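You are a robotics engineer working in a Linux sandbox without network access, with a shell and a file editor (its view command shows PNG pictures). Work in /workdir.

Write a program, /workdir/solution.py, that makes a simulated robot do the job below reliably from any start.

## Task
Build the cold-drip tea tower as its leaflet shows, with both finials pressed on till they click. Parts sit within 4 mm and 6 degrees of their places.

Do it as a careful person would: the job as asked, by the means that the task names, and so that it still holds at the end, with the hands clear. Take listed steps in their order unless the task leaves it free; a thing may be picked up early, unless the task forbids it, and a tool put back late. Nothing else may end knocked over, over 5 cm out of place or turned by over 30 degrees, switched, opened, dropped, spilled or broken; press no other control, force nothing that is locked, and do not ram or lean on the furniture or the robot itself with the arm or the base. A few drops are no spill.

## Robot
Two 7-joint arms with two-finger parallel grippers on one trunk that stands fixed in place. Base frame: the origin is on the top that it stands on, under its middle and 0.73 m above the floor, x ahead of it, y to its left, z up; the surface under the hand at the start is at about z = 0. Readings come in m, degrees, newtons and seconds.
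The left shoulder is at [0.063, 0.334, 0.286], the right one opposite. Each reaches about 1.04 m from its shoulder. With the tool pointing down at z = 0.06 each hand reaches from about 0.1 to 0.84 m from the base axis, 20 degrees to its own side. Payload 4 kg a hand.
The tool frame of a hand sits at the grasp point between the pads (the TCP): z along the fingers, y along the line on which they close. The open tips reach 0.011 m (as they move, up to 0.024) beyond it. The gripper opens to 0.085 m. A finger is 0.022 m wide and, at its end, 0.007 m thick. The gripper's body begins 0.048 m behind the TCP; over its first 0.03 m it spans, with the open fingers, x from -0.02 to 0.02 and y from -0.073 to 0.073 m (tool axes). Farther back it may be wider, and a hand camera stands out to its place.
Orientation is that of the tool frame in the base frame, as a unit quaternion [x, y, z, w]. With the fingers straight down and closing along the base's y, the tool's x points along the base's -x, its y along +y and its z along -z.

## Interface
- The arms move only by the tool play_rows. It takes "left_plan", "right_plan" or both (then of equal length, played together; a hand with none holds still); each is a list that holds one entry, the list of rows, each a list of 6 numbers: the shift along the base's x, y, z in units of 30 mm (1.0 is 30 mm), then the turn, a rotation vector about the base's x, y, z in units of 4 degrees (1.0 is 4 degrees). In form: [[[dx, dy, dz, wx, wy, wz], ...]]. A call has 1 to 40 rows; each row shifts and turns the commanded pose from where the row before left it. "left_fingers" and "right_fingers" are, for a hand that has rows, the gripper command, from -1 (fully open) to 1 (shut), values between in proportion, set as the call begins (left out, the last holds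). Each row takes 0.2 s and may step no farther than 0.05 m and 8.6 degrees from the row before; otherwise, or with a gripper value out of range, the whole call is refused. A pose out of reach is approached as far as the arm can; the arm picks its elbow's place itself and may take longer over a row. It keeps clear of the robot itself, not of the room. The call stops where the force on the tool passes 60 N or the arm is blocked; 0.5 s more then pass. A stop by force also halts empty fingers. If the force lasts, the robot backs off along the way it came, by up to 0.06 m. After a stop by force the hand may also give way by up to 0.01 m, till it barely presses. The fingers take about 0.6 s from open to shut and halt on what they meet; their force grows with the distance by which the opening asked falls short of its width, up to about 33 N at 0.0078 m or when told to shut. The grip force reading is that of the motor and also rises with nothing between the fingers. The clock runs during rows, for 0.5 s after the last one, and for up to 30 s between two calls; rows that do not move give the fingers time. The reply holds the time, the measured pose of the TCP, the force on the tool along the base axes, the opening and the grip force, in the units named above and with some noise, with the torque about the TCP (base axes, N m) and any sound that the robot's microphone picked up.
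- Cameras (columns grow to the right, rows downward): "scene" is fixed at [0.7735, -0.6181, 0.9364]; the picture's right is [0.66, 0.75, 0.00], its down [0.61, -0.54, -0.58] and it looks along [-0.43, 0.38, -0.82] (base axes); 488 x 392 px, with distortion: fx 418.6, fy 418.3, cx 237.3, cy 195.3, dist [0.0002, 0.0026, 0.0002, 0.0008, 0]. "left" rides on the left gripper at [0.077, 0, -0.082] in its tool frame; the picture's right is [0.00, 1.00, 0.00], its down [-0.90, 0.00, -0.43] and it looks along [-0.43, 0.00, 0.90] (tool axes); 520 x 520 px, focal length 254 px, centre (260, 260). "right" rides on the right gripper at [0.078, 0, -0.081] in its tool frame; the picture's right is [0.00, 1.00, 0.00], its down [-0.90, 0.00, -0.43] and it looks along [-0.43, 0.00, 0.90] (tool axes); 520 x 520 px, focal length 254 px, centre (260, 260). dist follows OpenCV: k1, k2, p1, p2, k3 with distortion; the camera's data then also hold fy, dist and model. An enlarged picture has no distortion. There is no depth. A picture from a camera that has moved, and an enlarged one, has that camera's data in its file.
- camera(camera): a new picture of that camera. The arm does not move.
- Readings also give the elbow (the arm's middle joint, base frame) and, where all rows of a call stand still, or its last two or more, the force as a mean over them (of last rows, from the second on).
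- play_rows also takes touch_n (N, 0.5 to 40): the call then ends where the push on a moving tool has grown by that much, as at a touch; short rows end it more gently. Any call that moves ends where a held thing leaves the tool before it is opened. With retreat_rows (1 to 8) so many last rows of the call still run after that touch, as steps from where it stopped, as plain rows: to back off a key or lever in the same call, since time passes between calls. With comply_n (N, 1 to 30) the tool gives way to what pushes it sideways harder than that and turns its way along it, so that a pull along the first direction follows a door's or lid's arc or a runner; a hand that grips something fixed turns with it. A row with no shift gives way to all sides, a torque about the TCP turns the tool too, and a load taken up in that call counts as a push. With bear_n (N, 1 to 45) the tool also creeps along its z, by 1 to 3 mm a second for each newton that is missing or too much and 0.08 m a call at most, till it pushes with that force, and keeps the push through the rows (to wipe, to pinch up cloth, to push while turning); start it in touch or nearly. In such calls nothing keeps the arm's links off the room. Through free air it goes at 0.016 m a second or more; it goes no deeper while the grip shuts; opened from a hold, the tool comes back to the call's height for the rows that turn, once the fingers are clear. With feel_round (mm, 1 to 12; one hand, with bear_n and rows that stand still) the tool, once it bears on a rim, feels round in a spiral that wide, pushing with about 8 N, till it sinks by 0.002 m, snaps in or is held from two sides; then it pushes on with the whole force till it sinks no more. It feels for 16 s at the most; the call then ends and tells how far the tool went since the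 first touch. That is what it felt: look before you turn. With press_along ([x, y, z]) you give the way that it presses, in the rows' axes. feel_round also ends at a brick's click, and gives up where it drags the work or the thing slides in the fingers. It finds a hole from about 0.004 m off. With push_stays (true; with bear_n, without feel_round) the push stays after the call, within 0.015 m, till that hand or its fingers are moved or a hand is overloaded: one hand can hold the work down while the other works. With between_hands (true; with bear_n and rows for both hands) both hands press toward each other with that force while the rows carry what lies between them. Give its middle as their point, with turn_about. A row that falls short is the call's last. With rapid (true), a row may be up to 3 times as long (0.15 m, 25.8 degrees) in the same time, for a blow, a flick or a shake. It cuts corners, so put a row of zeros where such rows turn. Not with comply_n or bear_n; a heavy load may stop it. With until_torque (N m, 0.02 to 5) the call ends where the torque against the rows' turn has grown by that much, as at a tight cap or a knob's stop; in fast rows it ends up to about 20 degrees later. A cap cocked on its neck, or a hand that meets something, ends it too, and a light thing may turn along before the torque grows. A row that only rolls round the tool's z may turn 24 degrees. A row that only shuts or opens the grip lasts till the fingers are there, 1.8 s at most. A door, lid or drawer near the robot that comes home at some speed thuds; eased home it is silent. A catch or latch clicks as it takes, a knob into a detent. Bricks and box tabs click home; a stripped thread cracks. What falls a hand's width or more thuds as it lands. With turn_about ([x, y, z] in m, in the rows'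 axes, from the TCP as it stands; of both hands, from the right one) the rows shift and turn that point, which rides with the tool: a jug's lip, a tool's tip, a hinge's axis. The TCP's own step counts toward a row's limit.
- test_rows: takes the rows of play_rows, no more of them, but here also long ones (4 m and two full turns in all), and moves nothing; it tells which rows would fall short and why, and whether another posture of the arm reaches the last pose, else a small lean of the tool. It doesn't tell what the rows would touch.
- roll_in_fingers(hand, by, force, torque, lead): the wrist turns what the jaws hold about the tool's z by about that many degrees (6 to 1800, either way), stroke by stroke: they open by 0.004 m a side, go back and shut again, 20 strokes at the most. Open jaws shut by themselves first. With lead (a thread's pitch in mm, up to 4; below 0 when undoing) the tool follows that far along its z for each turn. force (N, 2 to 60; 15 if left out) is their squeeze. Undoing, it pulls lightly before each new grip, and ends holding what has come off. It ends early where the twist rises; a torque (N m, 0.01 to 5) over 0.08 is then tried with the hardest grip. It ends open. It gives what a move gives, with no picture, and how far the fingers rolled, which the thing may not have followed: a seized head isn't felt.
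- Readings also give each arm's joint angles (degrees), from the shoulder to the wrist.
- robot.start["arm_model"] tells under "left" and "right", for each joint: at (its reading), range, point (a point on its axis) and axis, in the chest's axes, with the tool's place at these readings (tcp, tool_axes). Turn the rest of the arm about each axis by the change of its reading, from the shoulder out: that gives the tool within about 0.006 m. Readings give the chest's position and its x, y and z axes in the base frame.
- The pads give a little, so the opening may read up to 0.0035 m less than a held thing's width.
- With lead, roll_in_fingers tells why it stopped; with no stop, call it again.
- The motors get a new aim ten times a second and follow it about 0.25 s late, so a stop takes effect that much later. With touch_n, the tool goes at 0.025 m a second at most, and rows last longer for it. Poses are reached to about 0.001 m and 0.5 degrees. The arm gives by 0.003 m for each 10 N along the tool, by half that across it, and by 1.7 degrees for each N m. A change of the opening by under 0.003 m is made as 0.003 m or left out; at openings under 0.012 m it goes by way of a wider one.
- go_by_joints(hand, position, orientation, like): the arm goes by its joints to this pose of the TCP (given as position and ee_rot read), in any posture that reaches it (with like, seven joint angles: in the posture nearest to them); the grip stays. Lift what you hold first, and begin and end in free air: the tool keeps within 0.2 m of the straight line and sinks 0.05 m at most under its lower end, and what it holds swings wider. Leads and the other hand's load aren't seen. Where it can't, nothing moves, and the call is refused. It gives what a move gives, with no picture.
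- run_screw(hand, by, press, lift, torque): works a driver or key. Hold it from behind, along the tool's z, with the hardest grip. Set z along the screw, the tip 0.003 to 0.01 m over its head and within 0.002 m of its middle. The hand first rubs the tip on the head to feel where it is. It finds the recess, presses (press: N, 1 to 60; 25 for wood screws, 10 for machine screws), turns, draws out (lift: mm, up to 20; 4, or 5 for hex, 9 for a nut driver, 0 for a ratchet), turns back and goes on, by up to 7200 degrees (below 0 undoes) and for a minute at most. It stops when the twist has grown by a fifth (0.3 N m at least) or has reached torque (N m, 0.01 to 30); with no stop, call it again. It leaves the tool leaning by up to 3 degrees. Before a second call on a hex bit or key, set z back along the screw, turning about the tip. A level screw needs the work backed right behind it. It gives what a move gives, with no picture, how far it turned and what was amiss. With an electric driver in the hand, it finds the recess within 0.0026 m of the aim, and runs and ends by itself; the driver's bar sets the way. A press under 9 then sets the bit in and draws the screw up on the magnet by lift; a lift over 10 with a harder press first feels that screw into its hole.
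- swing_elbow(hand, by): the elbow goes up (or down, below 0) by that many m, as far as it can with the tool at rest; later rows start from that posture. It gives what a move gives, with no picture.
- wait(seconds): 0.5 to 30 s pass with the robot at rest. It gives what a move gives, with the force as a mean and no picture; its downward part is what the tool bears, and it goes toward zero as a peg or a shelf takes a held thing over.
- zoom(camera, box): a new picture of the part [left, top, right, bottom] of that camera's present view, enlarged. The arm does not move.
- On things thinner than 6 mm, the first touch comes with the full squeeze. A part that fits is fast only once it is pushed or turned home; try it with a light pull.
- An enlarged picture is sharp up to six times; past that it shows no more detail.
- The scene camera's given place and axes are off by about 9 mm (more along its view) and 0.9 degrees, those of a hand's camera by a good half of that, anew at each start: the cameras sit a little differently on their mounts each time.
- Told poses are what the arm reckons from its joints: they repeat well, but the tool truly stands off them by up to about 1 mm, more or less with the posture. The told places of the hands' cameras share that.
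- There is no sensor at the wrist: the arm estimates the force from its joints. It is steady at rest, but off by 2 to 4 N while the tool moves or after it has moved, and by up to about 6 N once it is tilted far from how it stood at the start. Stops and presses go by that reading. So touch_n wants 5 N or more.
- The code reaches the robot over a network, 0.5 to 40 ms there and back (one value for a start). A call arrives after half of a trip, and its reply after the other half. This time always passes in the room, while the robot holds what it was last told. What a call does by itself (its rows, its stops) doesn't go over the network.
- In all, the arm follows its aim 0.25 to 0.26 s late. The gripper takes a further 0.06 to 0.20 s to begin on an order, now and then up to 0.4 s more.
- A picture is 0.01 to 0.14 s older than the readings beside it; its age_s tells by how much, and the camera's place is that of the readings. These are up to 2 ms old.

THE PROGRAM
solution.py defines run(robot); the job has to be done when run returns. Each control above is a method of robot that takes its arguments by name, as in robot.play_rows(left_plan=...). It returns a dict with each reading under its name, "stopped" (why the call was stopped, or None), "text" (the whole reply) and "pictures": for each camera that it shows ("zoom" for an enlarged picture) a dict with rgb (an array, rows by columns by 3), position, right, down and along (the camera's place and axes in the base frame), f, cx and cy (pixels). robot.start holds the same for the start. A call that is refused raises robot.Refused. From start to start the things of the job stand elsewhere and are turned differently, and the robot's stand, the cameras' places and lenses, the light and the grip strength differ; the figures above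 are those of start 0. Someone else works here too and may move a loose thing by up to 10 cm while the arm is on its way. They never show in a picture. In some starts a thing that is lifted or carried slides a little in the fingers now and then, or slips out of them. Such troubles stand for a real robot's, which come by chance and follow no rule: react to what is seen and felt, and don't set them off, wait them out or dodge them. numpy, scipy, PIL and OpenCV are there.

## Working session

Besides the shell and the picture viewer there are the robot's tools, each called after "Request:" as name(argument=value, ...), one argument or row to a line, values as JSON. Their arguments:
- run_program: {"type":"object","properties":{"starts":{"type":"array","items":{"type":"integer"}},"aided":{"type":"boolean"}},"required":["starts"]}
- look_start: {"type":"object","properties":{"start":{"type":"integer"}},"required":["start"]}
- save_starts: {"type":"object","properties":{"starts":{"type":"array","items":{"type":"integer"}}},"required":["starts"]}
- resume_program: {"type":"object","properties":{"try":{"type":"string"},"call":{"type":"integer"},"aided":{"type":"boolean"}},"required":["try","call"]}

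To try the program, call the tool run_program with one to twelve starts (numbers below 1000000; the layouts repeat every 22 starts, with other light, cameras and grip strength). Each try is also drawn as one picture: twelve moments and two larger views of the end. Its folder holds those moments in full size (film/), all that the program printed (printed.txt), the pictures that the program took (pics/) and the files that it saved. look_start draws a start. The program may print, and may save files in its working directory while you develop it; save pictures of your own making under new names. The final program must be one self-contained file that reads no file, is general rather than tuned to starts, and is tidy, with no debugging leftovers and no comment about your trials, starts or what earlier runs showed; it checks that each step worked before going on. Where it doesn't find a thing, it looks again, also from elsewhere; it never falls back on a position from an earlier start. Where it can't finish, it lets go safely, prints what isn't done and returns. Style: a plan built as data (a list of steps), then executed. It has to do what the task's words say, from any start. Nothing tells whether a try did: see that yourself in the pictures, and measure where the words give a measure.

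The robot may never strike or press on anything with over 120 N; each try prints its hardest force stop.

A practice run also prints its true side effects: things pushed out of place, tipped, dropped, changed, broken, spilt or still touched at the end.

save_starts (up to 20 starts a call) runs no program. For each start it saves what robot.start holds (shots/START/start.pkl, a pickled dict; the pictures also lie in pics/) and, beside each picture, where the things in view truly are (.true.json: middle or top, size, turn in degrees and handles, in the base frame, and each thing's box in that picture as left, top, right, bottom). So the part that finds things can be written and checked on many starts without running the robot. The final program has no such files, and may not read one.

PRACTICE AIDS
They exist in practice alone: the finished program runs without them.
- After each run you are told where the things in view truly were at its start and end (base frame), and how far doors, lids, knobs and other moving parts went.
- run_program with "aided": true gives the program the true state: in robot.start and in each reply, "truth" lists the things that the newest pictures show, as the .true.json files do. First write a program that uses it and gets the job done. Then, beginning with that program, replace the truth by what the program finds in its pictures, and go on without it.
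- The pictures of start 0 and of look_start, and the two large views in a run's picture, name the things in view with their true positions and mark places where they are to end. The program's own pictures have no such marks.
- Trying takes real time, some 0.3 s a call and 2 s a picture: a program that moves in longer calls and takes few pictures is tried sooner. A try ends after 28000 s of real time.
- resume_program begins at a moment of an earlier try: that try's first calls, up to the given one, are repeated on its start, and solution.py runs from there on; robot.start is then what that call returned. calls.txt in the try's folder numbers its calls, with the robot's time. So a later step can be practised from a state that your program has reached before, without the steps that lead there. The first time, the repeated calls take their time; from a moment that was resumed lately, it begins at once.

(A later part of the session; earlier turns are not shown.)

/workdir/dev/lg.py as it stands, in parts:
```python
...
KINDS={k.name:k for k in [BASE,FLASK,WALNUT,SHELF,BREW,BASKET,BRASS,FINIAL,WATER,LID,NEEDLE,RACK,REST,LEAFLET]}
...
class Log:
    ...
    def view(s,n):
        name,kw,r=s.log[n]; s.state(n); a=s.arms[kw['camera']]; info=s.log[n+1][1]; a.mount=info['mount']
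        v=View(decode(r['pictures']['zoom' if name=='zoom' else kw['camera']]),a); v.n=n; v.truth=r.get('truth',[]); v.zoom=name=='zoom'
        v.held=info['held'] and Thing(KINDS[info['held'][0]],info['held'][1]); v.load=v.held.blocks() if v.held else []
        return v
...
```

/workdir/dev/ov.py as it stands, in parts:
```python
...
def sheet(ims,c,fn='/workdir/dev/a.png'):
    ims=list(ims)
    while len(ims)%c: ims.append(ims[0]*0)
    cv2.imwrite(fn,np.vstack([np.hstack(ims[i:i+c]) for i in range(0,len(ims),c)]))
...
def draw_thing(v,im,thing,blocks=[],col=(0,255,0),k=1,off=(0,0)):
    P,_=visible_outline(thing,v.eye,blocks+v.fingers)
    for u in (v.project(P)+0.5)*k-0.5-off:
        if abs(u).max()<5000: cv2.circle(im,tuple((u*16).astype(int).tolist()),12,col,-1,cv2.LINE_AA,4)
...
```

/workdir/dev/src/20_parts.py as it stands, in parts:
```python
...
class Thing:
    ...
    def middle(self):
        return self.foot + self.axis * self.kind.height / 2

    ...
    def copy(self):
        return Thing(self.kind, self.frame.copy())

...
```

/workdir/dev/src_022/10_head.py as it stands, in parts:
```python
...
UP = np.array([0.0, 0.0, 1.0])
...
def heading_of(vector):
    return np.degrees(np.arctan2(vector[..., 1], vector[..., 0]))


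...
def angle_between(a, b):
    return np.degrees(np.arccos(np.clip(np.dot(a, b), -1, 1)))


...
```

```bash
cd /workdir/dev; python lg.py 024_start39 520 640 | cut -c1-230
```

```text
520 ## seat panel 5: seat the brass column (second)
521 ## pick 
522 play l 14 {'fingers': 0.2} t375 [571.3 172.3 160.  -14.8  -0. ] o33.6 f [-0.  3.  2.] q3 -24  
523 zoom left [206, 206, 309, 309]
525    fit sight brass column 1 q 0.84 [ 0.7 -0.3  0. ] [0. 0. 0.]
526 camera left 
528    fit check_neighbours drip needle 1 q 0.48 [-2.5 -2.1  0. ] [0. 0. 0.]
529 play l 1 {'touch_n': 8} t376 [572.  172.5 158.2 -14.8  -0. ] o33.6 f [-0.  3.  2.] q3 -24  
530 zoom left [213, 212, 304, 303]
532    fit sight brass column 1 q 0.87 [0.3 0.4 0. ] [0. 0. 0.]
533 play l 1  t376 [571.9 172.4 158.3 -14.8  -0. ] o33.6 f [-0.  3.  2.] q3 -24  
534 play l 15 {'touch_n': 8} t380 [571.8 173.1  86.1 -15.2  -0.1] o33.6 f [-1.  2.  3.] q3 -22  
535 zoom left [172, 242, 346, 416]
537    fit sight brass column 1 q 0.76 [ 0.  -0.2  0. ] [0. 0. 0.]
538 play l 1  t381 [571.9 173.   86.5 -15.2  -0.2] o33.6 f [-1.  2.  3.] q3 -22  
539 play l 1 {'fingers': 1.0} t382 [572.4 172.2  86.6 -15.2  -0.2] o16.1 f [-2.  3.  2.] q3 -22  
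540 play l 8  t384 [572.3 172.3 159.2 -15.1  -0.2] o0.0 f [-2.  3.  0.] q3 -25 stopped in row 8 (left hand): the held thing left  
541 wait r 0 {'seconds': 1} t386 [ 427.3 -232.2  430.2   14.9    0.3] o70.8 f [-2.  3.  0.] q3 3  
542 !! {'text': 'the brass column is not where it was', 'where': ['seat', 'fetch', 'pick', 'rise', 'slide', 'arrive', 'check_hold']}
543 ## recover the brass column is not where it was
544 play l 13 {'touch_n': 15} t389 [572.4 172.5 219.4 -15.1  -0.4] o0.0 f [-1.  3.  2.] q3 -25  
545 ## search 
546 play l 12 {'fingers': -1.0} t392 [574.9 232.3 277.5 268.1  -0.1] o85.1 f [1. 2. 0.] q3 -45  
547 go_b l 0  t394 [575.  232.5 277.2 267.7   0.2] o85.1 f [0. 2. 1.] q3 -1  
548 camera left 
550 play l 12 {'fingers': -1.0} t398 [514.9 189.7 277.9 -17.2  -0.2] o85.1 f [0. 1. 2.] q3 13  
551 camera left 
553 play l 12 {'fingers': -1.0} t401 [540.6 121.2 278.   57.8   0.1] o85.1 f [-1.  3.  2.] q3 30  
554 go_b l 0  t403 [540.8 121.1 278.   57.9   0.3] o85.1 f [-1.  2.  0.] q3 2  
555 camera left 
557 ## seat panel 5: seat the brass column (second)
558 ## pick 
559 play l 11 {'fingers': 0.2} t410 [610.9 164.4 160.1 -15.2   0.1] o34.5 f [-1.  1.  2.] q3 -15  
560 zoom left [208, 205, 307, 304]
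562    fit sight brass column 1 q 0.42 [-3.   0.9  0. ] [0. 0. 0.]
563 !! {'text': 'the brass column is not where it was', 'where': ['seat', 'fetch', 'pick', 'sight']}
564 ## recover the brass column is not where it was
565 ## search 
566 play l 12 {'fingers': -1.0} t413 [612.4 225.  277.8 268.4  -0.2] o84.9 f [-1.  1.  2.] q3 -34  
567 go_b l 0  t415 [612.2 224.7 277.8 268.5  -0.2] o84.9 f [-2.  1. -0.] q3 -0  
568 camera left 
570 play l 11 {'fingers': -1.0} t418 [552.6 181.8 277.5 -16.7  -0.2] o84.9 f [-0.  2.  1.] q3 15  
571 camera left 
573 play l 11 {'fingers': -1.0} t421 [579.3 113.6 278.   58.3  -0.2] o84.9 f [-1.  3.  0.] q3 31  
574 go_b l 0  t423 [579.3 113.7 278.1  58.6   0. ] o84.9 f [-0.  3.  1.] q3 2  
575 camera left 
577 ## seat panel 5: seat the brass column (second)
578 ## pick 
579 play l 11 {'fingers': 0.2} t429 [615.8 162.9 159.3 -15.2   0.5] o34.5 f [-1.  1.  3.] q3 -14  
580 zoom left [206, 206, 310, 310]
582    fit sight brass column 1 q 0.53 [-5.1 -9.3  0. ] [0. 0. 0.]
583 ## pick 
584 play l 2 {'fingers': 0.2} t430 [610.3 154.3 160.9 -14.9  -0.2] o34.5 f [0. 2. 2.] q3 -14  
585 zoom left [208, 206, 310, 308]
587    fit sight brass column 1 q 0.44 [ 6.8 -3.8  0. ] [0. 0. 0.]
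588 !! {'text': 'the brass column is not where it was', 'where': ['seat', 'fetch', 'pick', 'sight']}
589 ## recover the brass column is not where it was
590 ## search 
591 play l 12 {'fingers': -1.0} t434 [613.5 213.8 277.1 267.2  -0.2] o84.9 f [-0.  2.  2.] q3 -34  
592 go_b l 0  t436 [613.2 213.4 276.9 267.2  -0.3] o84.9 f [-0.  2. -0.] q3 -1  
593 camera left 
595 play l 12 {'fingers': -1.0} t439 [553.2 172.2 277.9 -17.6  -0.2] o84.9 f [1. 2. 1.] q3 14  
596 camera left 
598 play l 11 {'fingers': -1.0} t442 [578.4 103.2 278.   57.4   0.1] o84.9 f [-1.  4.  0.] q3 31  
599 go_b l 0  t444 [578.3 103.1 277.9  57.2   0.1] o84.9 f [-1.  2.  1.] q3 1  
600 camera left 
602 ## seat panel 5: seat the brass column (second)
603 ## pick 
604 play l 11 {'fingers': 0.2} t450 [614.3 164.1 159.9 -14.9   0.1] o34.0 f [-2.  2.  2.] q3 -15  
605 zoom left [209, 205, 308, 304]
607    fit sight brass column 1 q 0.50 [2.1 0.8 0. ] [0. 0. 0.]
608 !! {'text': 'the brass column is not where it was', 'where': ['seat', 'fetch', 'pick', 'sight']}
609 ## recover the brass column is not where it was
610 play l 12 {'touch_n': 15} t453 [614.1 163.8 220.1 -15.1   0.1] o34.0 f [0. 4. 0.] q3 -15  
611 ## search 
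612 play l 12 {'fingers': -1.0} t456 [615.9 223.  278.6 268.2  -0.2] o85.1 f [-0.  1.  0.] q3 -34  
613 go_b l 0  t458 [615.6 222.6 278.9 268.2  -0.2] o85.1 f [1. 2. 1.] q3 -0  
614 camera left 
616 play l 12 {'fingers': -1.0} t461 [555.9 181.  277.8 -16.6  -0.2] o85.1 f [1. 3. 0.] q3 15  
617 camera left 
619 play l 11 {'fingers': -1.0} t464 [583.5 112.  277.5  58.2   0.2] o85.1 f [0. 4. 2.] q3 32  
620 go_b l 0  t466 [583.5 111.9 277.1  58.2   0.4] o85.1 f [0. 2. 1.] q3 2  
621 camera left 
623 ## seat panel 5: seat the brass column (second)
624 ## pick 
625 play l 11 {'fingers': 0.2} t472 [615.7 162.9 159.5 -14.9   0.2] o34.0 f [-0.  2.  3.] q3 -16  
626 zoom left [206, 206, 310, 310]
628    fit sight brass column 1 q 0.51 [-3.5 -9.9  0. ] [0. 0. 0.]
629 ## pick 
630 play l 2 {'fingers': 0.2} t474 [611.6 153.  160.7 -15.1  -0.3] o34.0 f [0. 2. 2.] q3 -15  
631 zoom left [207, 207, 309, 309]
633    fit sight brass column 1 q 0.43 [ 6.5 -2.5  0. ] [0. 0. 0.]
634 !! {'text': 'the brass column is not where it was', 'where': ['seat', 'fetch', 'pick', 'sight']}
635 ## recover the brass column is not where it was
636 ## search 
637 play l 12 {'fingers': -1.0} t477 [614.6 213.8 278.6 267.    0. ] o85.1 f [1. 2. 1.] q3 -34  
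638 go_b l 0  t479 [614.5 213.  279.3 267.   -0.1] o85.1 f [1. 3. 0.] q3 -1  
639 camera left 
```

```bash
cd /workdir/dev; cat > t35.py <<'E'
from lg import *
L=Log(sys.argv[1]); ims=[]; what=sys.argv[2]
for n in map(int,sys.argv[3:]):
    v=L.view(n); im=np.clip(v.rgb[:,:,::-1]*1.2,0,255).astype('u1').copy()
    fits=[]
    for m,kw,r in L.log[n+2:]:
        if m!='fit': break
        fits.append(kw)
    tt=[t for t in v.truth if what in t['name']]
    print(n,[(t['centre'],t['yaw'],t['tilt']) for t in tt])
    if fits:
        b=max(fits,key=lambda k:k['q']); th=Thing(KINDS[b['kinds'][0]],b['after'][0]); draw_thing(v,im,th); print('   fit',th.middle.round(1),round(heading_of(th.axis)),round(angle_between(th.axis,UP)),round(b['q'],2))
    cv2.putText(im,str(n),(5,20),0,0.7,(255,255,255),2); ims.append(cv2.resize(im,(520,520),interpolation=cv2.INTER_AREA))
sheet(ims,3)
E
python t35.py 024_start39 brass 523 548 551 555 560 580
```

```text
523 [([0.394, 0.096, 0.18], -169.0, 0), ([0.572, 0.171, 0.059], 177.0, 0)]
   fit [571.9 171.9  59. ] 0 0 0.84
548 [([0.394, 0.096, 0.18], -169.0, 0), ([0.598, 0.165, 0.059], 176.0, 34)]
551 [([0.394, 0.096, 0.18], -169.0, 0), ([0.598, 0.165, 0.059], 176.0, 34)]
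555 [([0.394, 0.096, 0.18], -169.0, 0), ([0.598, 0.165, 0.059], 176.0, 34)]
560 [([0.394, 0.096, 0.18], -169.0, 0), ([0.598, 0.165, 0.059], 176.0, 34)]
   fit [607.8 165.7  53. ] 0 0 0.42
580 [([0.394, 0.096, 0.18], -169.0, 0), ([0.598, 0.165, 0.059], 176.0, 34)]
   fit [610.4 153.9  59. ] 0 0 0.53
```

View /workdir/dev/a.png

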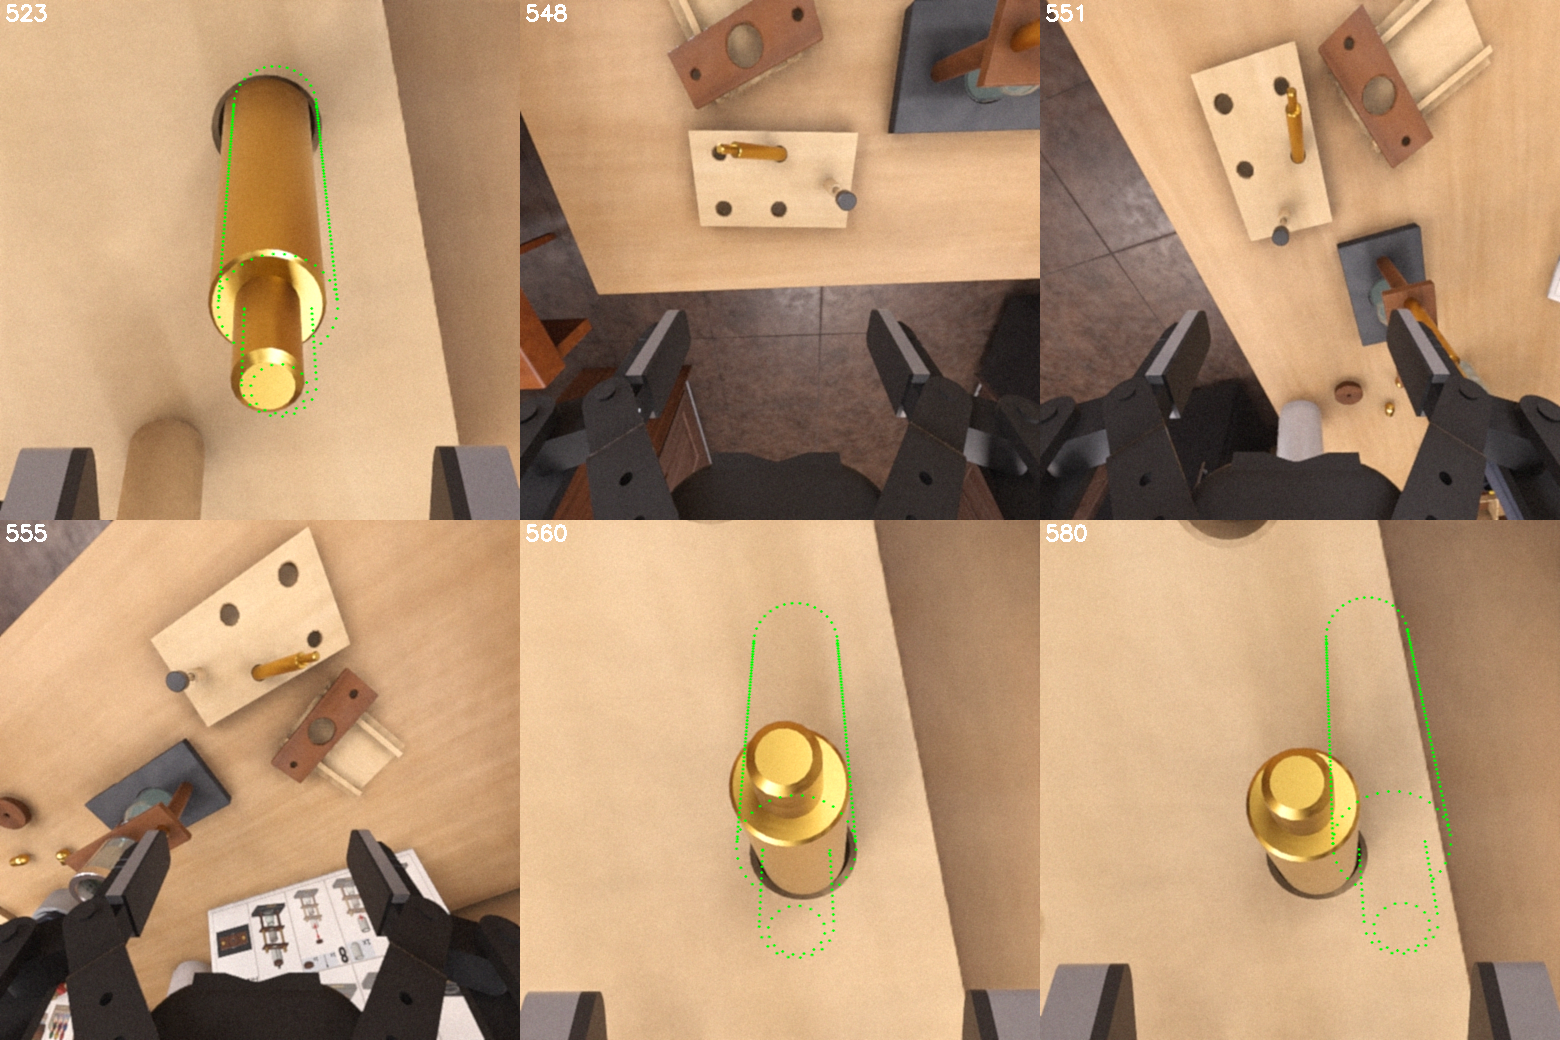

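```bash
cd /workdir/dev; python lg.py 024_start56 600 780 | grep -v "fit sight finial" | cut -c1-200; python - <<'E'
from lg import *
L=Log('024_start56')
for i,(n,kw,r) in enumerate(L.log):
    if n=='zoom' and i>600: print(i,end=' ')
E
```

```text
601    fit sight_tower base 9 q 0.76 [-0.5  0.5  0. ] [ 0.   0.  -0.1]
602 play r 6  t422 [ 382.6 -105.3  296.3  -28.2   14.8] o56.0 f [ 0.  1. -0.] q3 -7  
603 zoom right [216, 37, 511, 332]
605    fit sight_tower base 9 q 0.75 [ 0.1 -0.6 -0.7] [ 0.   0.  -0.2]
606 play r 4  t424 [ 343.7 -176.3  281.2  -29.    14.7] o56.0 f [2. 1. 0.] q3 -5  
607 zoom right [104, 37, 414, 347]
609    fit sight_tower base 9 q 0.77 [0.  0.  0.1] [0.  0.  0.1]
610 zoom right [104, 95, 421, 412]
612    fit fit_held shelf 1 q 0.68 [-0.2 -0.3 -0. ] [0. 0. 0.]
613    fit fit_held shelf 1 q 0.59 [-0.6 -1.1 -6.3] [0. 0. 0.]
614    fit fit_held shelf 1 q 0.55 [-0.5  0.1 -3.6] [-0. -4. -0.]
615    fit fit_held shelf 1 q 0.71 [-0.1 -0.2 -0.3] [0. 0. 0.]
616    fit fit_held shelf 1 q 0.71 [-0.1 -0.2 -0.4] [ 0.  -0.1 -0. ]
617    fit fit_held shelf 1 q 0.71 [-0.1 -0.2  7.7] [0. 0. 0.]
618    fit fit_held shelf 1 q 0.70 [-0.2 -0.4  8.2] [0.  0.5 0. ]
619    fit line_up brass column 1 q 0.87 [0.  0.1 0. ] [ 0.  0. -0.]
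620    fit line_up brass column 1 q 0.87 [ 0.7 -0.6  0. ] [ 0.  0. -0.]
621 play r 1  t426 [ 344.1 -176.2  266.4  -28.4   15.1] o56.0 f [2. 0. 1.] q3 -5  
622 ## lower 
623 play r 14 {'touch_n': 8} t430 [ 344.2 -175.6  230.5  -28.3   15.1] o56.0 f [ 0. -0.  2.] q3 -6 stopped in row 14 (right hand): the force on the t 
624 wait r 0 {'seconds': 1} t431 [ 344.3 -176.6  230.9  -28.3   15.1] o56.0 f [1. 0. 2.] q3 -5  
625 ## let_go 
626 play r 1 {'fingers': -0.74} t432 [ 344.3 -176.6  230.8  -28.3   15.1] o73.8 f [1. 0. 2.] q3 -5  
627 play r 6  t434 [ 344.2 -176.7  280.3  -28.3   14.9] o73.8 f [ 2.  0. -0.] q3 -5  
628 zoom right [129, 86, 394, 351]
630    fit inspect shelf 1 q 0.85 [0.  0.7 0. ] [0.  0.  0.3]
631 ## seat panel 6: seat the finial (first)
632 ## shift 
633 ## pick 
634 play r 13  t446 [ 382.  -532.2  430.9  -32.4   -0. ] o73.8 f [1. 2. 0.] q3 15  
635 play l 23 {'fingers': 0.06} t451 [215.5  15.3 160.6 223.4  44.4] o40.3 f [-2.  1. -2.] q3 -29  
636 go_b l 0  t453 [215.7  15.1 160.3 223.4  44.3] o40.3 f [-2. -0. -2.] q3 -1  
637 zoom left [207, 69, 294, 156]
670 play l 17 {'touch_n': 8} t458 [215.7  20.8  77.1 222.7  44.1] o40.3 f [-1.  2. -1.] q3 -1  
671 zoom left [205, 176, 291, 262]
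674 !! {'text': 'the finial is not where it was', 'where': ['seat', 'fetch', 'shift', 'pick', 'sight']}
675 ## recover the finial is not where it was
676 play l 13 {'touch_n': 15} t462 [216.8  21.6 136.8 222.7  43.9] o40.3 f [-1.  1. -1.] q3 -2  
677 ## search 
678 play l 7 {'fingers': -1.0} t464 [271.4  70.6 278.5 223.7   0.3] o85.1 f [-2. -0. -2.] q3 -14  
679 camera left 
681 play l 12 {'fingers': -1.0} t467 [198.3  82.  277.7 -61.   -0.3] o85.1 f [-2.  3. -1.] q3 -16  
682 camera left 
684 play l 11 {'fingers': -1.0} t470 [168.   13.3 277.6  14.1   0.2] o85.1 f [-1.  2. -2.] q3 -19  
685 camera left 
687 ## seat panel 6: seat the finial (first)
688 ## shift 
689 ## pick 
690 play l 17 {'fingers': 0.06} t484 [ 122.8 -158.6  159.3  -48.5   38.2] o39.9 f [-2.  2.  1.] q3 -24  
691 zoom left [214, 72, 302, 160]
724 !! {'text': 'the finial is not where it was', 'where': ['seat', 'fetch', 'shift', 'pick', 'sight']}
725 ## recover the finial is not where it was
726 play l 12 {'touch_n': 15} t488 [ 123.1 -158.6  219.9  -48.4   38. ] o39.9 f [-3.  1. -0.] q3 -24  
727 ## search 
728 play l 30 {'fingers': -1.0} t494 [ 174.3 -135.   277.5  201.8   -0.1] o85.1 f [-2. -0. -1.] q3 -43  
729 go_b l 0  t497 [ 174.1 -135.1  277.5  201.8   -0.2] o85.1 f [-2.  2. -2.] q3 -3  
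730 camera left 
732 play l 12 {'fingers': -1.0} t500 [111.4 -98.1 277.4 -83.1  -0.2] o85.1 f [-4.  0. -2.] q3 11  
733 camera left 
735 play l 8 {'fingers': -1.0} t502 [  69.5 -124.6  277.6  -32.9   -0.1] o85.1 f [-3.  2. -2.] q3 20  
736 camera left 
738 ## seat panel 6: seat the finial (first)
739 ## shift 
740 ## pick 
741 play l 11 {'fingers': 0.06} t516 [ 122.7 -158.7  133.1  -51.1   38. ] o39.5 f [-1.  1. -2.] q3 9  
742 zoom left [213, 98, 304, 189]
775 !! {'text': 'the finial is not where it was', 'where': ['seat', 'fetch', 'shift', 'pick', 'sight']}
776 ## recover the finial is not where it was
777 play l 13 {'touch_n': 15} t520 [ 122.8 -159.2  192.8  -51.    38. ] o39.5 f [-2.  1. -2.] q3 8  
778 ## search 
779 play l 30 {'fingers': -1.0} t526 [ 174.3 -134.9  277.5  201.6    0.2] o85.1 f [-3.  1. -0.] q3 -2  
603 607 610 628 637 671 691 742 792 827 876 925 974 1023 1058 1107 1156 
```

```bash
cd /workdir/dev; python t35.py 024_start56 finial 637 671 679 681 691 730 732 742 827
```

```text
637 [([0.226, 0.027, 0.011], 22.0, 85), ([0.118, -0.158, 0.011], -68.0, 85)]
   fit [226.7  28.3  10.6] -157 86 0.85
671 [([0.275, 0.032, 0.011], 89.0, 85), ([0.118, -0.158, 0.011], -68.0, 85)]
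   fit [231.   32.4  10.6] -162 86 0.22
679 [([0.292, 0.033, 0.011], 92.0, 84), ([0.118, -0.158, 0.011], -68.0, 85)]Traceback (most recent call last):
  File "/workdir/dev/t35.py", line 4, in <module>
    v=L.view(n); im=np.clip(v.rgb[:,:,::-1]*1.2,0,255).astype('u1').copy()
  File "/workdir/dev/lg.py", line 24, in view
    name,kw,r=s.log[n]; s.state(n); a=s.arms[kw['camera']]; info=s.log[n+1][1]; a.mount=info['mount']
                                             ~~^^^^^^^^^^
KeyError: 'camera'
```

View /workdir/dev/a.png

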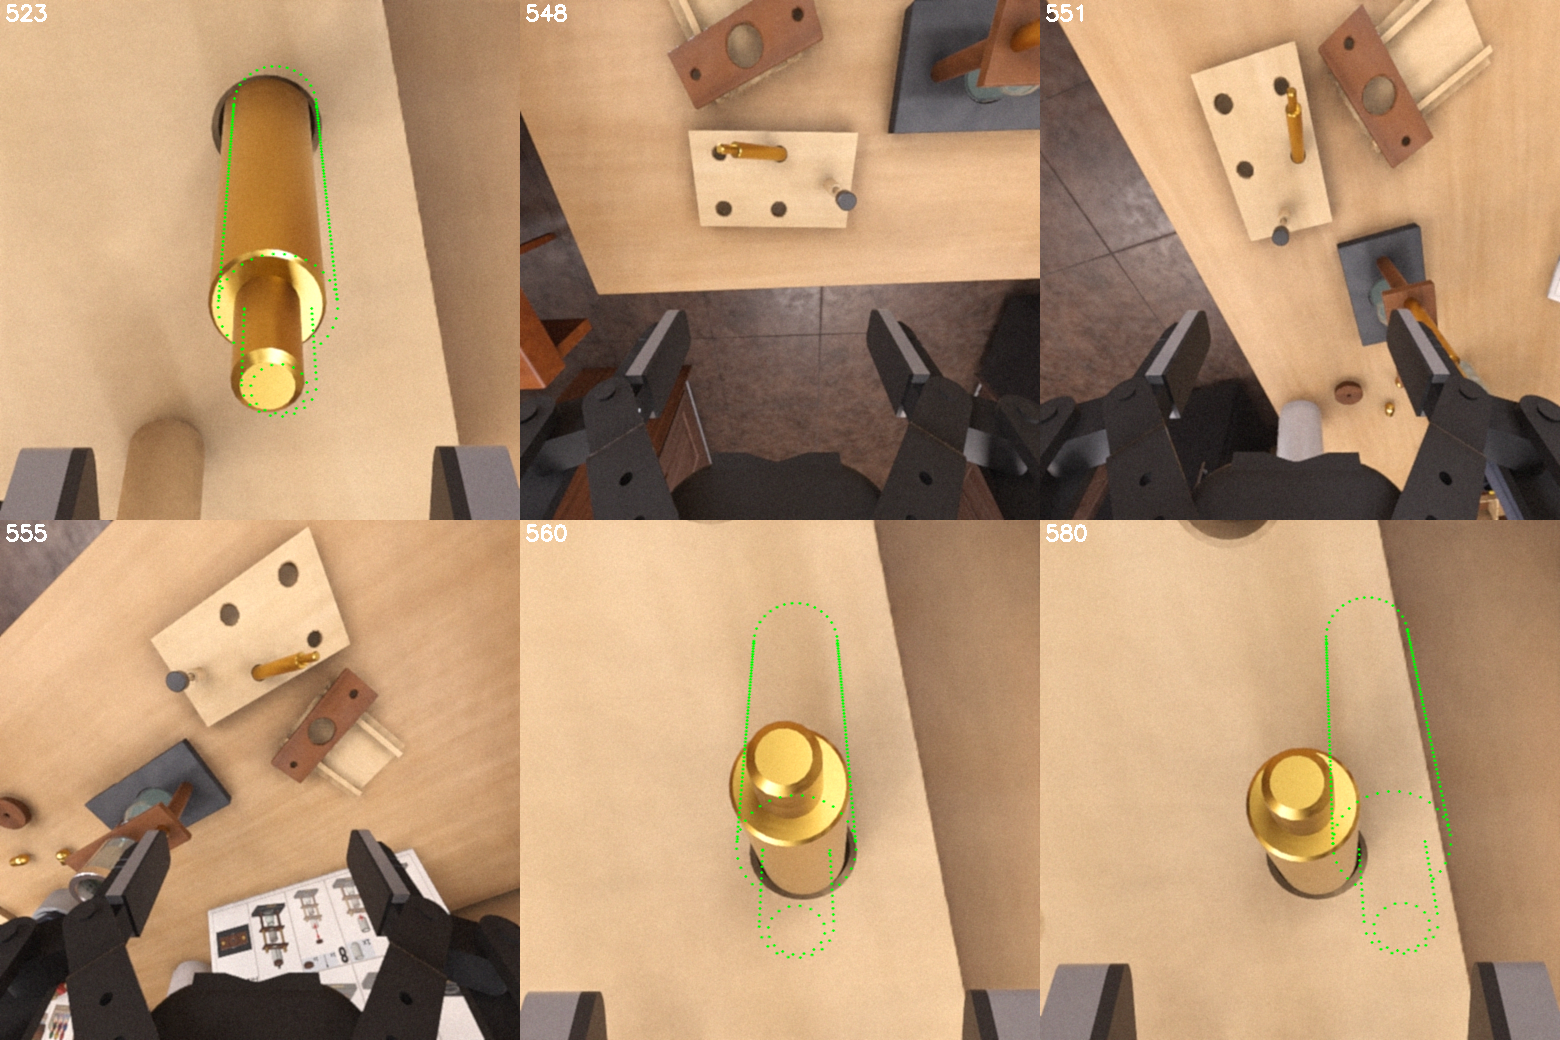

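```bash
cd /workdir/dev; python t35.py 024_start56 finial 637 671 679 691 730 742 827 876 925
```

```text
637 [([0.226, 0.027, 0.011], 22.0, 85), ([0.118, -0.158, 0.011], -68.0, 85)]
   fit [226.7  28.3  10.6] -157 86 0.85
671 [([0.275, 0.032, 0.011], 89.0, 85), ([0.118, -0.158, 0.011], -68.0, 85)]
   fit [231.   32.4  10.6] -162 86 0.22
679 [([0.292, 0.033, 0.011], 92.0, 84), ([0.118, -0.158, 0.011], -68.0, 85)]
691 [([0.292, 0.033, 0.011], 92.0, 84), ([0.118, -0.158, 0.011], -68.0, 85)]
   fit [ 119.6 -158.5   10.6] 115 86 0.57
730 [([0.292, 0.033, 0.011], 92.0, 84), ([0.118, -0.158, 0.011], -68.0, 85)]
742 [([0.292, 0.033, 0.011], 92.0, 84), ([0.118, -0.158, 0.011], -68.0, 85)]
   fit [ 123.1 -162.    14. ] -61 180 0.58
827 [([0.292, 0.033, 0.011], 92.0, 84), ([0.118, -0.158, 0.011], -68.0, 85)]
   fit [ 119.3 -158.2   14. ] -72 180 0.53
876 [([0.292, 0.033, 0.011], 92.0, 84), ([0.118, -0.158, 0.011], -68.0, 85)]
   fit [ 120.9 -158.7   10.6] -71 86 0.62
925 [([0.292, 0.033, 0.011], 92.0, 84), ([0.118, -0.158, 0.011], -68.0, 85)]
   fit [ 123.  -160.9   14. ] 111 180 0.56
```

View /workdir/dev/a.png

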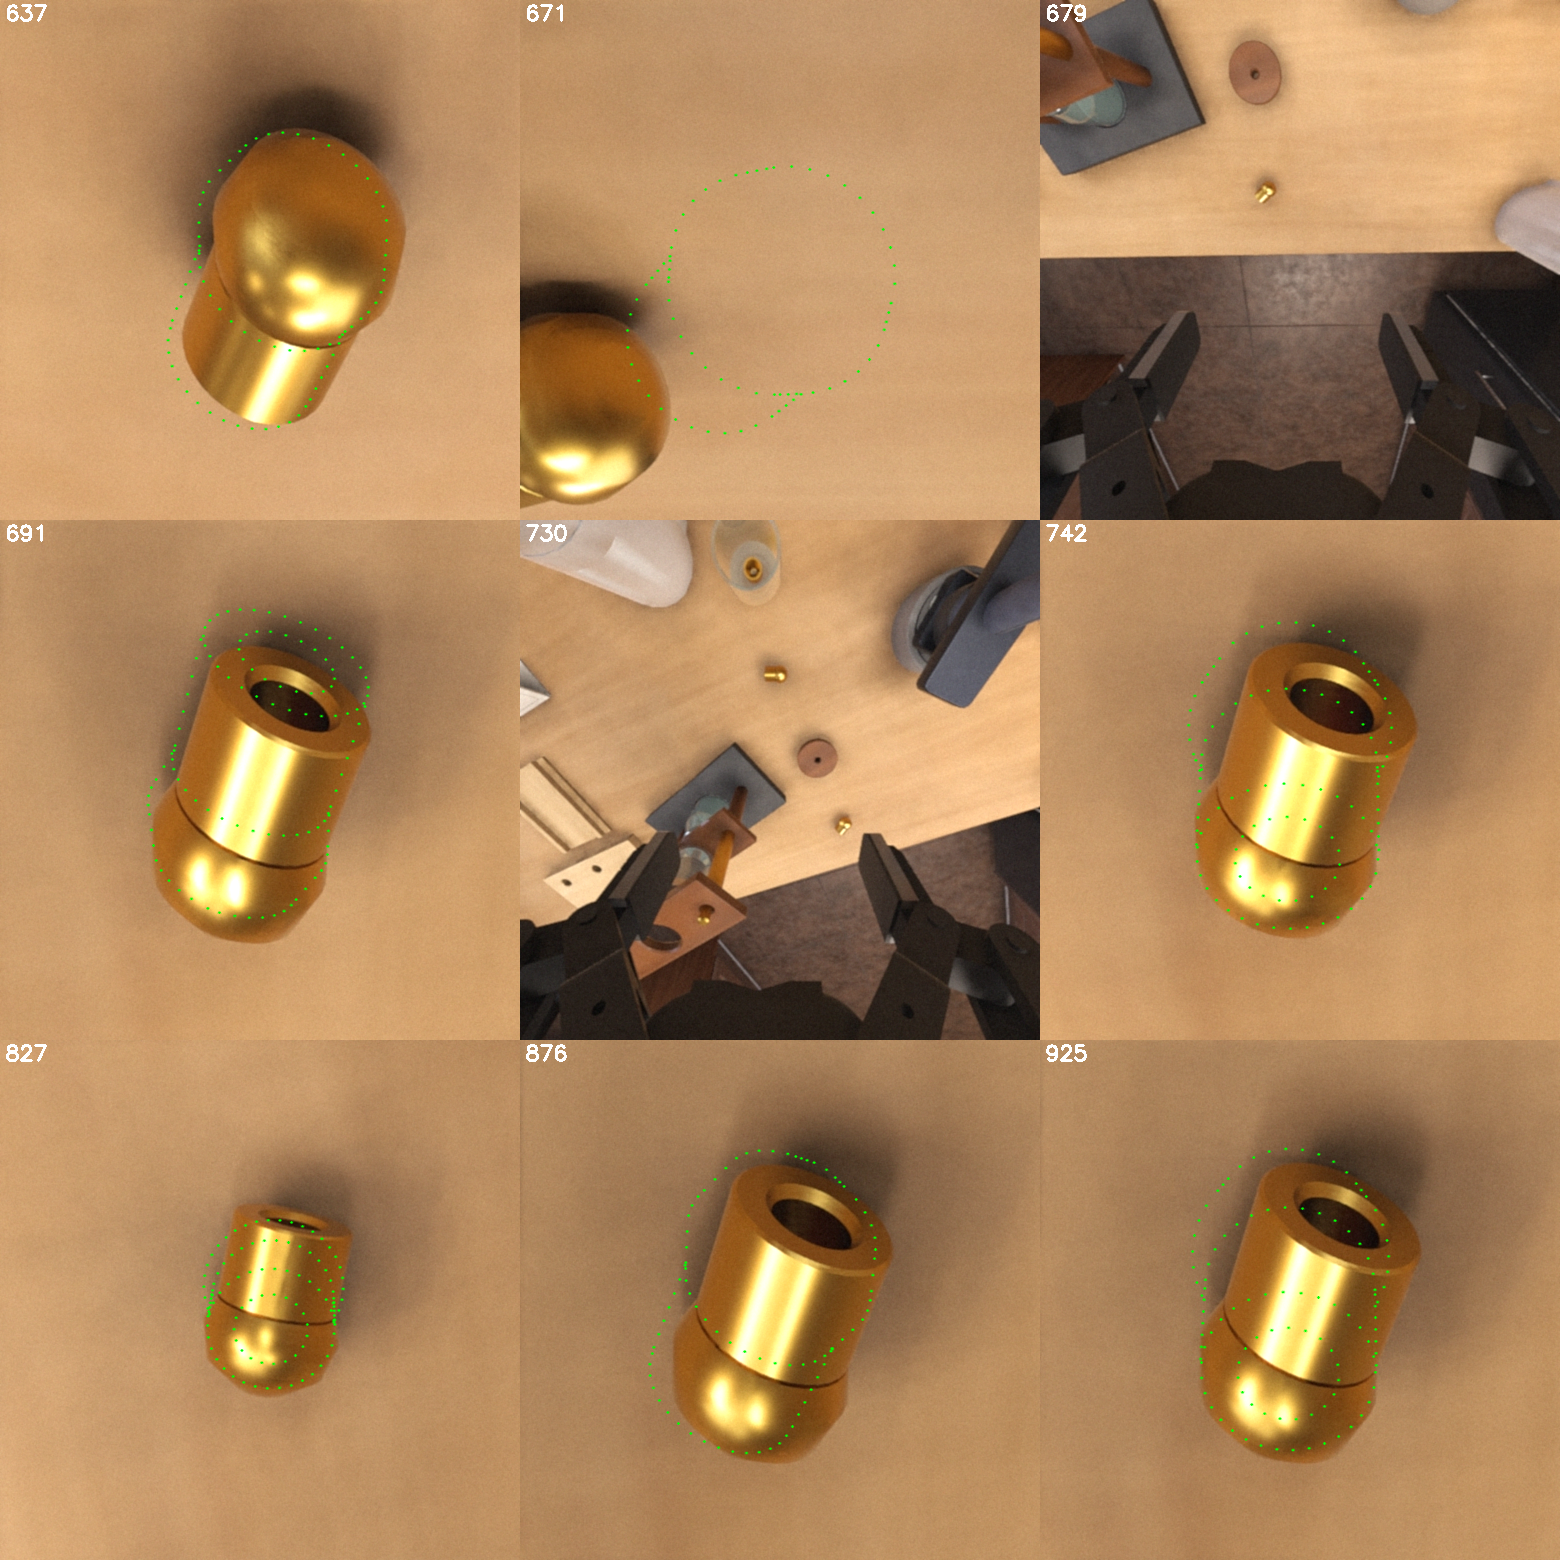

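```bash
cd /workdir/dev; cat rec.py tail.py mk.sh ov.py fin_set.py t22.py; python lg.py 024_start56 690 724 | cut -c1-200
```

```text
import pickle as _pk, time as _tm
class _Rec:
    def __init__(s,robot): s._r=robot; s.start=robot.start; s.Refused=robot.Refused; s.log=[]; s.n=0; s.t0=_tm.time()
    def __getattr__(s,name):
        def f(**kw):
            try: r=getattr(s._r,name)(**kw)
            except s.Refused as e:
                s.log.append((name,kw,str(e))); raise
            q=dict(r); q['pictures']={k:{**p,'rgb':cv2.imencode('.png',np.ascontiguousarray(p['rgb']))[1]} for k,p in r.get('pictures',{}).items()}
            s.log.append((name,kw,q)); return r
        return f
    def save(s): _pk.dump((s.start,s.log),open('log.pkl','wb'))

# ---- dev only
_run=run; _LOG=[]
def _wrap_fit():
    global fit
    f0=fit
    def fit(views,things,freedoms,blocks):
        b=[t.frame.copy() for t in things]; q=f0(views,things,freedoms,blocks)
        fr=sys._getframe(1)
        while fr.f_code.co_name in('fit_any_way','fit_loose','fit_best','fit_tower','<listcomp>'): fr=fr.f_back
        who=fr.f_code.co_name
        if who!='find': _R.log.append(('fit',dict(who=who,q=q,kinds=[t.kind.name for t in things],before=b,after=[t.frame.copy() for t in things],freedoms=np.array(freedoms,float),views=[v.n for v in views],blocks=[(x.frame,x.half,x.round) for x in blocks]),None))
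        return q
import sys,traceback
def run(robot):
    global _R
    _R=_Rec(robot); _wrap_fit()
    p0=Rig.picture
    def picture(s,arm,around=None,margin=0):
        v=p0(s,arm,around,margin); v.n=len(_R.log)-1
        _R.log.append(('view',dict(n=v.n,mount=arm.mount.copy(),held=arm.held and (arm.held.kind.name,arm.held.frame.copy())),None)); return v
    Rig.picture=picture
    def mark(name):
        m=getattr(Builder,name)
        def w(s,*a,**k):
            b=s.bench
            _R.log.append(('mark',dict(name=name,arg=str(a[0]) if a and isinstance(a[0],(Step,Exception)) else '',things=[(t.kind.name,t.frame.copy()) for t in b.things()],nbuilt=len(b.built),held=[(x.name,x.held.kind.name,x.held.frame.copy()) for x in b.arms if x.held],edge=b.edge,leaflet=b.leaflet and b.leaflet.frame,mounts={x.name:x.mount.copy() for x in b.arms}),None))
            try: return m(s,*a,**k)
            except Setback as e:
                if name in('seat','press','get_ready','recover'): _R.log.append(('setback',dict(text=str(e),where=[f'{f.name}' for f in traceback.extract_tb(e.__traceback__) if f.name!='w']),None))
                raise
        setattr(Builder,name,w)
    for n in ('get_ready','seat','press','recover','pick','line_up','let_go','shift','search','put_down','find_tower','stand_back','lower'):
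        if hasattr(Builder,n): mark(n)
    try: _run(_R)
    finally:
        _R.save(); print('t',[r['time'] for _,_,r in _R.log if isinstance(r,dict) and 'time' in r][-1],'real',round(_tm.time()-_R.t0))
#!/bin/bash
cd /workdir; cat dev/src/[1-7]*.py > solution.py; [ "$1" = final ] || cat dev/rec.py dev/tail.py >> solution.py; python -c "import ast;ast.parse(open('solution.py').read())"; wc -l solution.py
import sys,glob,pickle,json,time; sys.path.insert(0,'/workdir/dev')
from layouts import *
def corners(b):
    if b.round: P=np.vstack([circle(b.half[0],z,count=32) for z in (-b.half[2],b.half[2])])
    else: P=np.array(list(itertools.product(*[(-h,h) for h in b.half])))
    return placed(b.frame,P)
def draw_blocks(v,im,blocks,col=(0,255,0),k=1):
    for b in blocks:
        P=corners(b); P=P[within(v.frame,P)[:,2]>3]
        if len(P)<3: continue
        uv=np.clip((v.project(P)+0.5)*k-0.5,-3000,3000)
        cv2.polylines(im,[cv2.convexHull((uv*16).astype(np.int32))],True,col,1,cv2.LINE_AA,4)
def old_view(name,st,mount):
    d=pickle.load(open(name+'.pkl','rb')); h='left' if 'left_position' in d['tool'] else 'right'
    a=Arm(h,st); a.read(d['tool']); a.mount=mount; d['rgb']=cv2.imread(name+'.png')[:,:,::-1]; v=View(d,a); v.truth=d['truth']; return v
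def sheet(ims,c,fn='/workdir/dev/a.png'):
    ims=list(ims)
    while len(ims)%c: ims.append(ims[0]*0)
    cv2.imwrite(fn,np.vstack([np.hstack(ims[i:i+c]) for i in range(0,len(ims),c)]))
ALL=dict(NAMES); ALL.update({'column rack':RACK,'shelf rest':REST})
def decode(p): return {**p,'rgb':cv2.imdecode(p['rgb'],1)}
def true_things(T):
    out=[]
    for t in T:
        if t['name'] in ALL:
            k=ALL[t['name']]; c=np.array(t['centre'])*1000.
            f=frame_at(c,t['yaw']+180,t['tilt']) if t['tilt']>30 else frame_at(c,t['yaw'])
            f[:3,3]=c-f[:3,2]*k.height/2
            if k in (RACK,REST): f[2,3]=0
            th=Thing(k,f)
            if not any(o.kind is k and np.linalg.norm(o.foot-th.foot)<8 for o in out): out.append(th)
    return out
def load(run):
    st,log=pickle.load(open(glob.glob(f'/workdir/runs/{run}/log.pkl')[0],'rb'))
    arms={h:Arm(h,st) for h in ('left','right')}; views=[]; T=list(st.get('truth',[])); phase='survey'
    for name,kw,r in log:
        if name=='calib': phase='calib'
        if not isinstance(r,dict): continue
        for a in arms.values():
            if a.name+'_position' in r: a.read(r)
        T+=r.get('truth',[])
        if name in ('camera','zoom') and kw['camera']!='scene':
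            v=View(decode(r['pictures']['zoom' if name=='zoom' else kw['camera']]),arms[kw['camera']]); v.phase=phase; v.zoom=name=='zoom'; views.append(v)
    return st,arms,views,true_things(T),T
def vec(f): return np.r_[f[:3,3],Rotation.from_matrix(f[:3,:3]).as_rotvec(degrees=True)]
def draw_thing(v,im,thing,blocks=[],col=(0,255,0),k=1,off=(0,0)):
    P,_=visible_outline(thing,v.eye,blocks+v.fingers)
    for u in (v.project(P)+0.5)*k-0.5-off:
        if abs(u).max()<5000: cv2.circle(im,tuple((u*16).astype(int).tolist()),12,col,-1,cv2.LINE_AA,4)
def crop(v,thing,S=380,blocks=[],col=(0,255,0),pad=1.25,gain=1.3,others=[]):
    P=placed(thing.frame,surface_points(thing.kind)); u=np.clip(v.project(P),0,520); c=(u.min(0)+u.max(0))/2; w=max((u.max(0)-u.min(0)).max()*pad,10); k=S/w; off=(c+0.5)*k-0.5-S/2
    im=cv2.warpAffine(v.rgb[:,:,::-1].astype("u1"),np.array([[k,0,0.5*k-0.5-off[0]],[0,k,0.5*k-0.5-off[1]]]),(S,S),flags=cv2.INTER_CUBIC)
    im=np.clip(im*float(gain),0,255).astype('u1').copy()
    if col: draw_thing(v,im,thing,blocks,col,k,off)
    for o,c2 in others: draw_thing(v,im,o,blocks,c2,k,off)
    return im
np.set_printoptions(suppress=True,precision=2,linewidth=200)
from held import *
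from t17 import survey_views
def finial_views(glob_):
    for run in sorted(glob.glob('/workdir/runs/'+glob_+'/log.pkl')):
        run=run.split('/')[-2]; L=Log(run); survey_views(L)
        for i,(n,kw,r) in enumerate(L.log[:-2]):
            if n=='zoom' and L.log[i+2][0]=='fit' and L.log[i+2][1]['who']=='sight' and L.log[i+2][1]['kinds'][0]=='finial':
                f=L.log[i+2][1]; th=Thing(FINIAL,f['before'][0]); t=near(r['truth'],th)
                yield run,i,L.view(i),th,t,f
def exhaustive(v,t):
    c=np.array(t['centre'])*1000; th=Thing(FINIAL,np.eye(4))
    if t['tilt']<20: tries=[(frame_at(c*[1,1,0]),sliding(3),0)]
    elif t['tilt']>160: tries=[(frame_at(c*[1,1,0]+UP*28,0,180),sliding(3),0)]
    else: tries=[(frame_at(c*[1,1,0]+UP*9.5-level(h)*14,h,85.5),sliding(3,10),0) for h in range(0,360,15)]
    q=fit_best([v],th,tries,[]); return th,q
if __name__=='__main__':
    S=[]
    for run,i,v,th,t,f in finial_views('021_*'):
        if t is None or np.linalg.norm(np.array(t['centre'])*1000-th.middle)>30 or t['centre'][2]>0.03: continue
        best,q=exhaustive(v,t); S.append(dict(run=run,i=i,rgb=v.rgb,focal=v.focal,centre=v.centre,frame=v.frame,fingers=[(b.frame,b.half,b.round) for b in v.fingers],before=th.frame,best=best.frame,q=q,t=t,reach=f['freedoms'][0,0]))
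    pickle.dump(S,open('fin.pkl','wb')); print(len(S)); print(' '.join('%s%.2f'%('LUD'[(s['t']['tilt']<20)+2*(s['t']['tilt']>160)],s['q']) for s in S))
from held import *
class V(View):
    def __init__(s,d): s.rgb,s.focal,s.centre,s._f=d['rgb'],d['focal'],d['centre'],d['frame']; s.fingers=[Block(*b) for b in d['fingers']]; s.load=[]; s.arm=type('A',(),dict(held=None))
    frame=property(lambda s:s._f)
S=pickle.load(open('fin.pkl','rb'))
if __name__=='__main__':
    ims=[]
    for k in map(int,sys.argv[1:]):
        d=S[k]; im=crop(V(d),Thing(FINIAL,d['best']),S=500,gain=1.1,pad=1.2); cv2.putText(im,'%d %.2f'%(k,d['q']),(5,20),0,0.7,(255,255,255),2); ims.append(im)
    sheet(ims,3)
690 play l 17 {'fingers': 0.06} t484 [ 122.8 -158.6  159.3  -48.5   38.2] o39.9 f [-2.  2.  1.] q3 -24  
691 zoom left [214, 72, 302, 160]
693    fit sight finial 1 q 0.00 [0. 0. 0.] [-0.  0.  0.]
694    fit sight finial 1 q 0.00 [0. 0. 0.] [-0. -0. -0.]
695    fit sight finial 1 q 0.57 [-4.4 -4.9  0. ] [26.7  0.  -2.1]
696    fit sight finial 1 q 0.35 [-4.9 -4.3  0. ] [ 2.3 -0.  -0.2]
697    fit sight finial 1 q 0.52 [-0.9 -6.   0. ] [-2.9 -0.   0.2]
698    fit sight finial 1 q 0.34 [11.7 -6.4  0. ] [15.3 -0.  -1.2]
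699    fit sight finial 1 q 0.30 [-5.3 -2.5  0. ] [-6.4 -0.   0.5]
700    fit sight finial 1 q 0.40 [0.6 2.1 0. ] [ 0.6  0.  -0. ]
701    fit sight finial 1 q 0.46 [8.  2.4 0. ] [30.3  0.  -2.4]
702    fit sight finial 1 q 0.25 [ 5.9 -0.1  0. ] [-15.4  -0.    1.2]
703    fit sight finial 1 q 0.33 [5.7 2.8 0. ] [ 1.5  0.  -0.1]
704    fit sight finial 1 q 0.36 [7.1 1.6 0. ] [17.5  0.  -1.4]
705    fit sight finial 1 q 0.48 [ 4.  -3.3  0. ] [-14.6   0.    1.1]
706    fit sight finial 1 q 0.53 [ 0.9 -0.9  0. ] [0. 0. 0.]
707    fit sight finial 1 q 0.54 [ 4.  -3.2  0. ] [0. 0. 0.]
708    fit sight finial 1 q 0.40 [0.6 2.1 0. ] [ 0.6  0.  -0. ]
709    fit sight finial 1 q 0.00 [-2.5  1.5  0. ] [ 3.2  0.  -0.3]
710    fit sight finial 1 q 0.00 [-2.5  1.5  0. ] [ 3.2 -0.  -0.3]
711    fit sight finial 1 q 0.47 [-0.3 -2.2  0. ] [13.1 -0.  -1. ]
712    fit sight finial 1 q 0.41 [-3.9  4.1  0. ] [-17.6   0.    1.4]
713    fit sight finial 1 q 0.54 [-1.9 -7.   0. ] [ 7.5 -0.  -0.6]
714    fit sight finial 1 q 0.28 [0.8 4.9 0. ] [-6.8 -0.   0.5]
715    fit sight finial 1 q 0.27 [-4.7 -1.8  0. ] [-2.5  0.   0.2]
716    fit sight finial 1 q 0.55 [0.6 2.1 0. ] [ 2.  -0.  -0.2]
717    fit sight finial 1 q 0.38 [3.6 0.5 0. ] [ 2.5  0.  -0.2]
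718    fit sight finial 1 q 0.28 [-3.9 -1.1  0. ] [ 3.8 -0.  -0.3]
719    fit sight finial 1 q 0.33 [-0.3 -6.8  0. ] [-16.2  -0.    1.3]
720    fit sight finial 1 q 0.27 [-4.9 -2.5  0. ] [ 5.8 -0.  -0.5]
721    fit sight finial 1 q 0.39 [-4.2  1.4  0. ] [-0. -0.  0.]
722    fit sight finial 1 q 0.55 [1.2 0.4 0. ] [0. 0. 0.]
723    fit sight finial 1 q 0.57 [ 3.4 -2.4  0. ] [ 0. -0. -0.]
```

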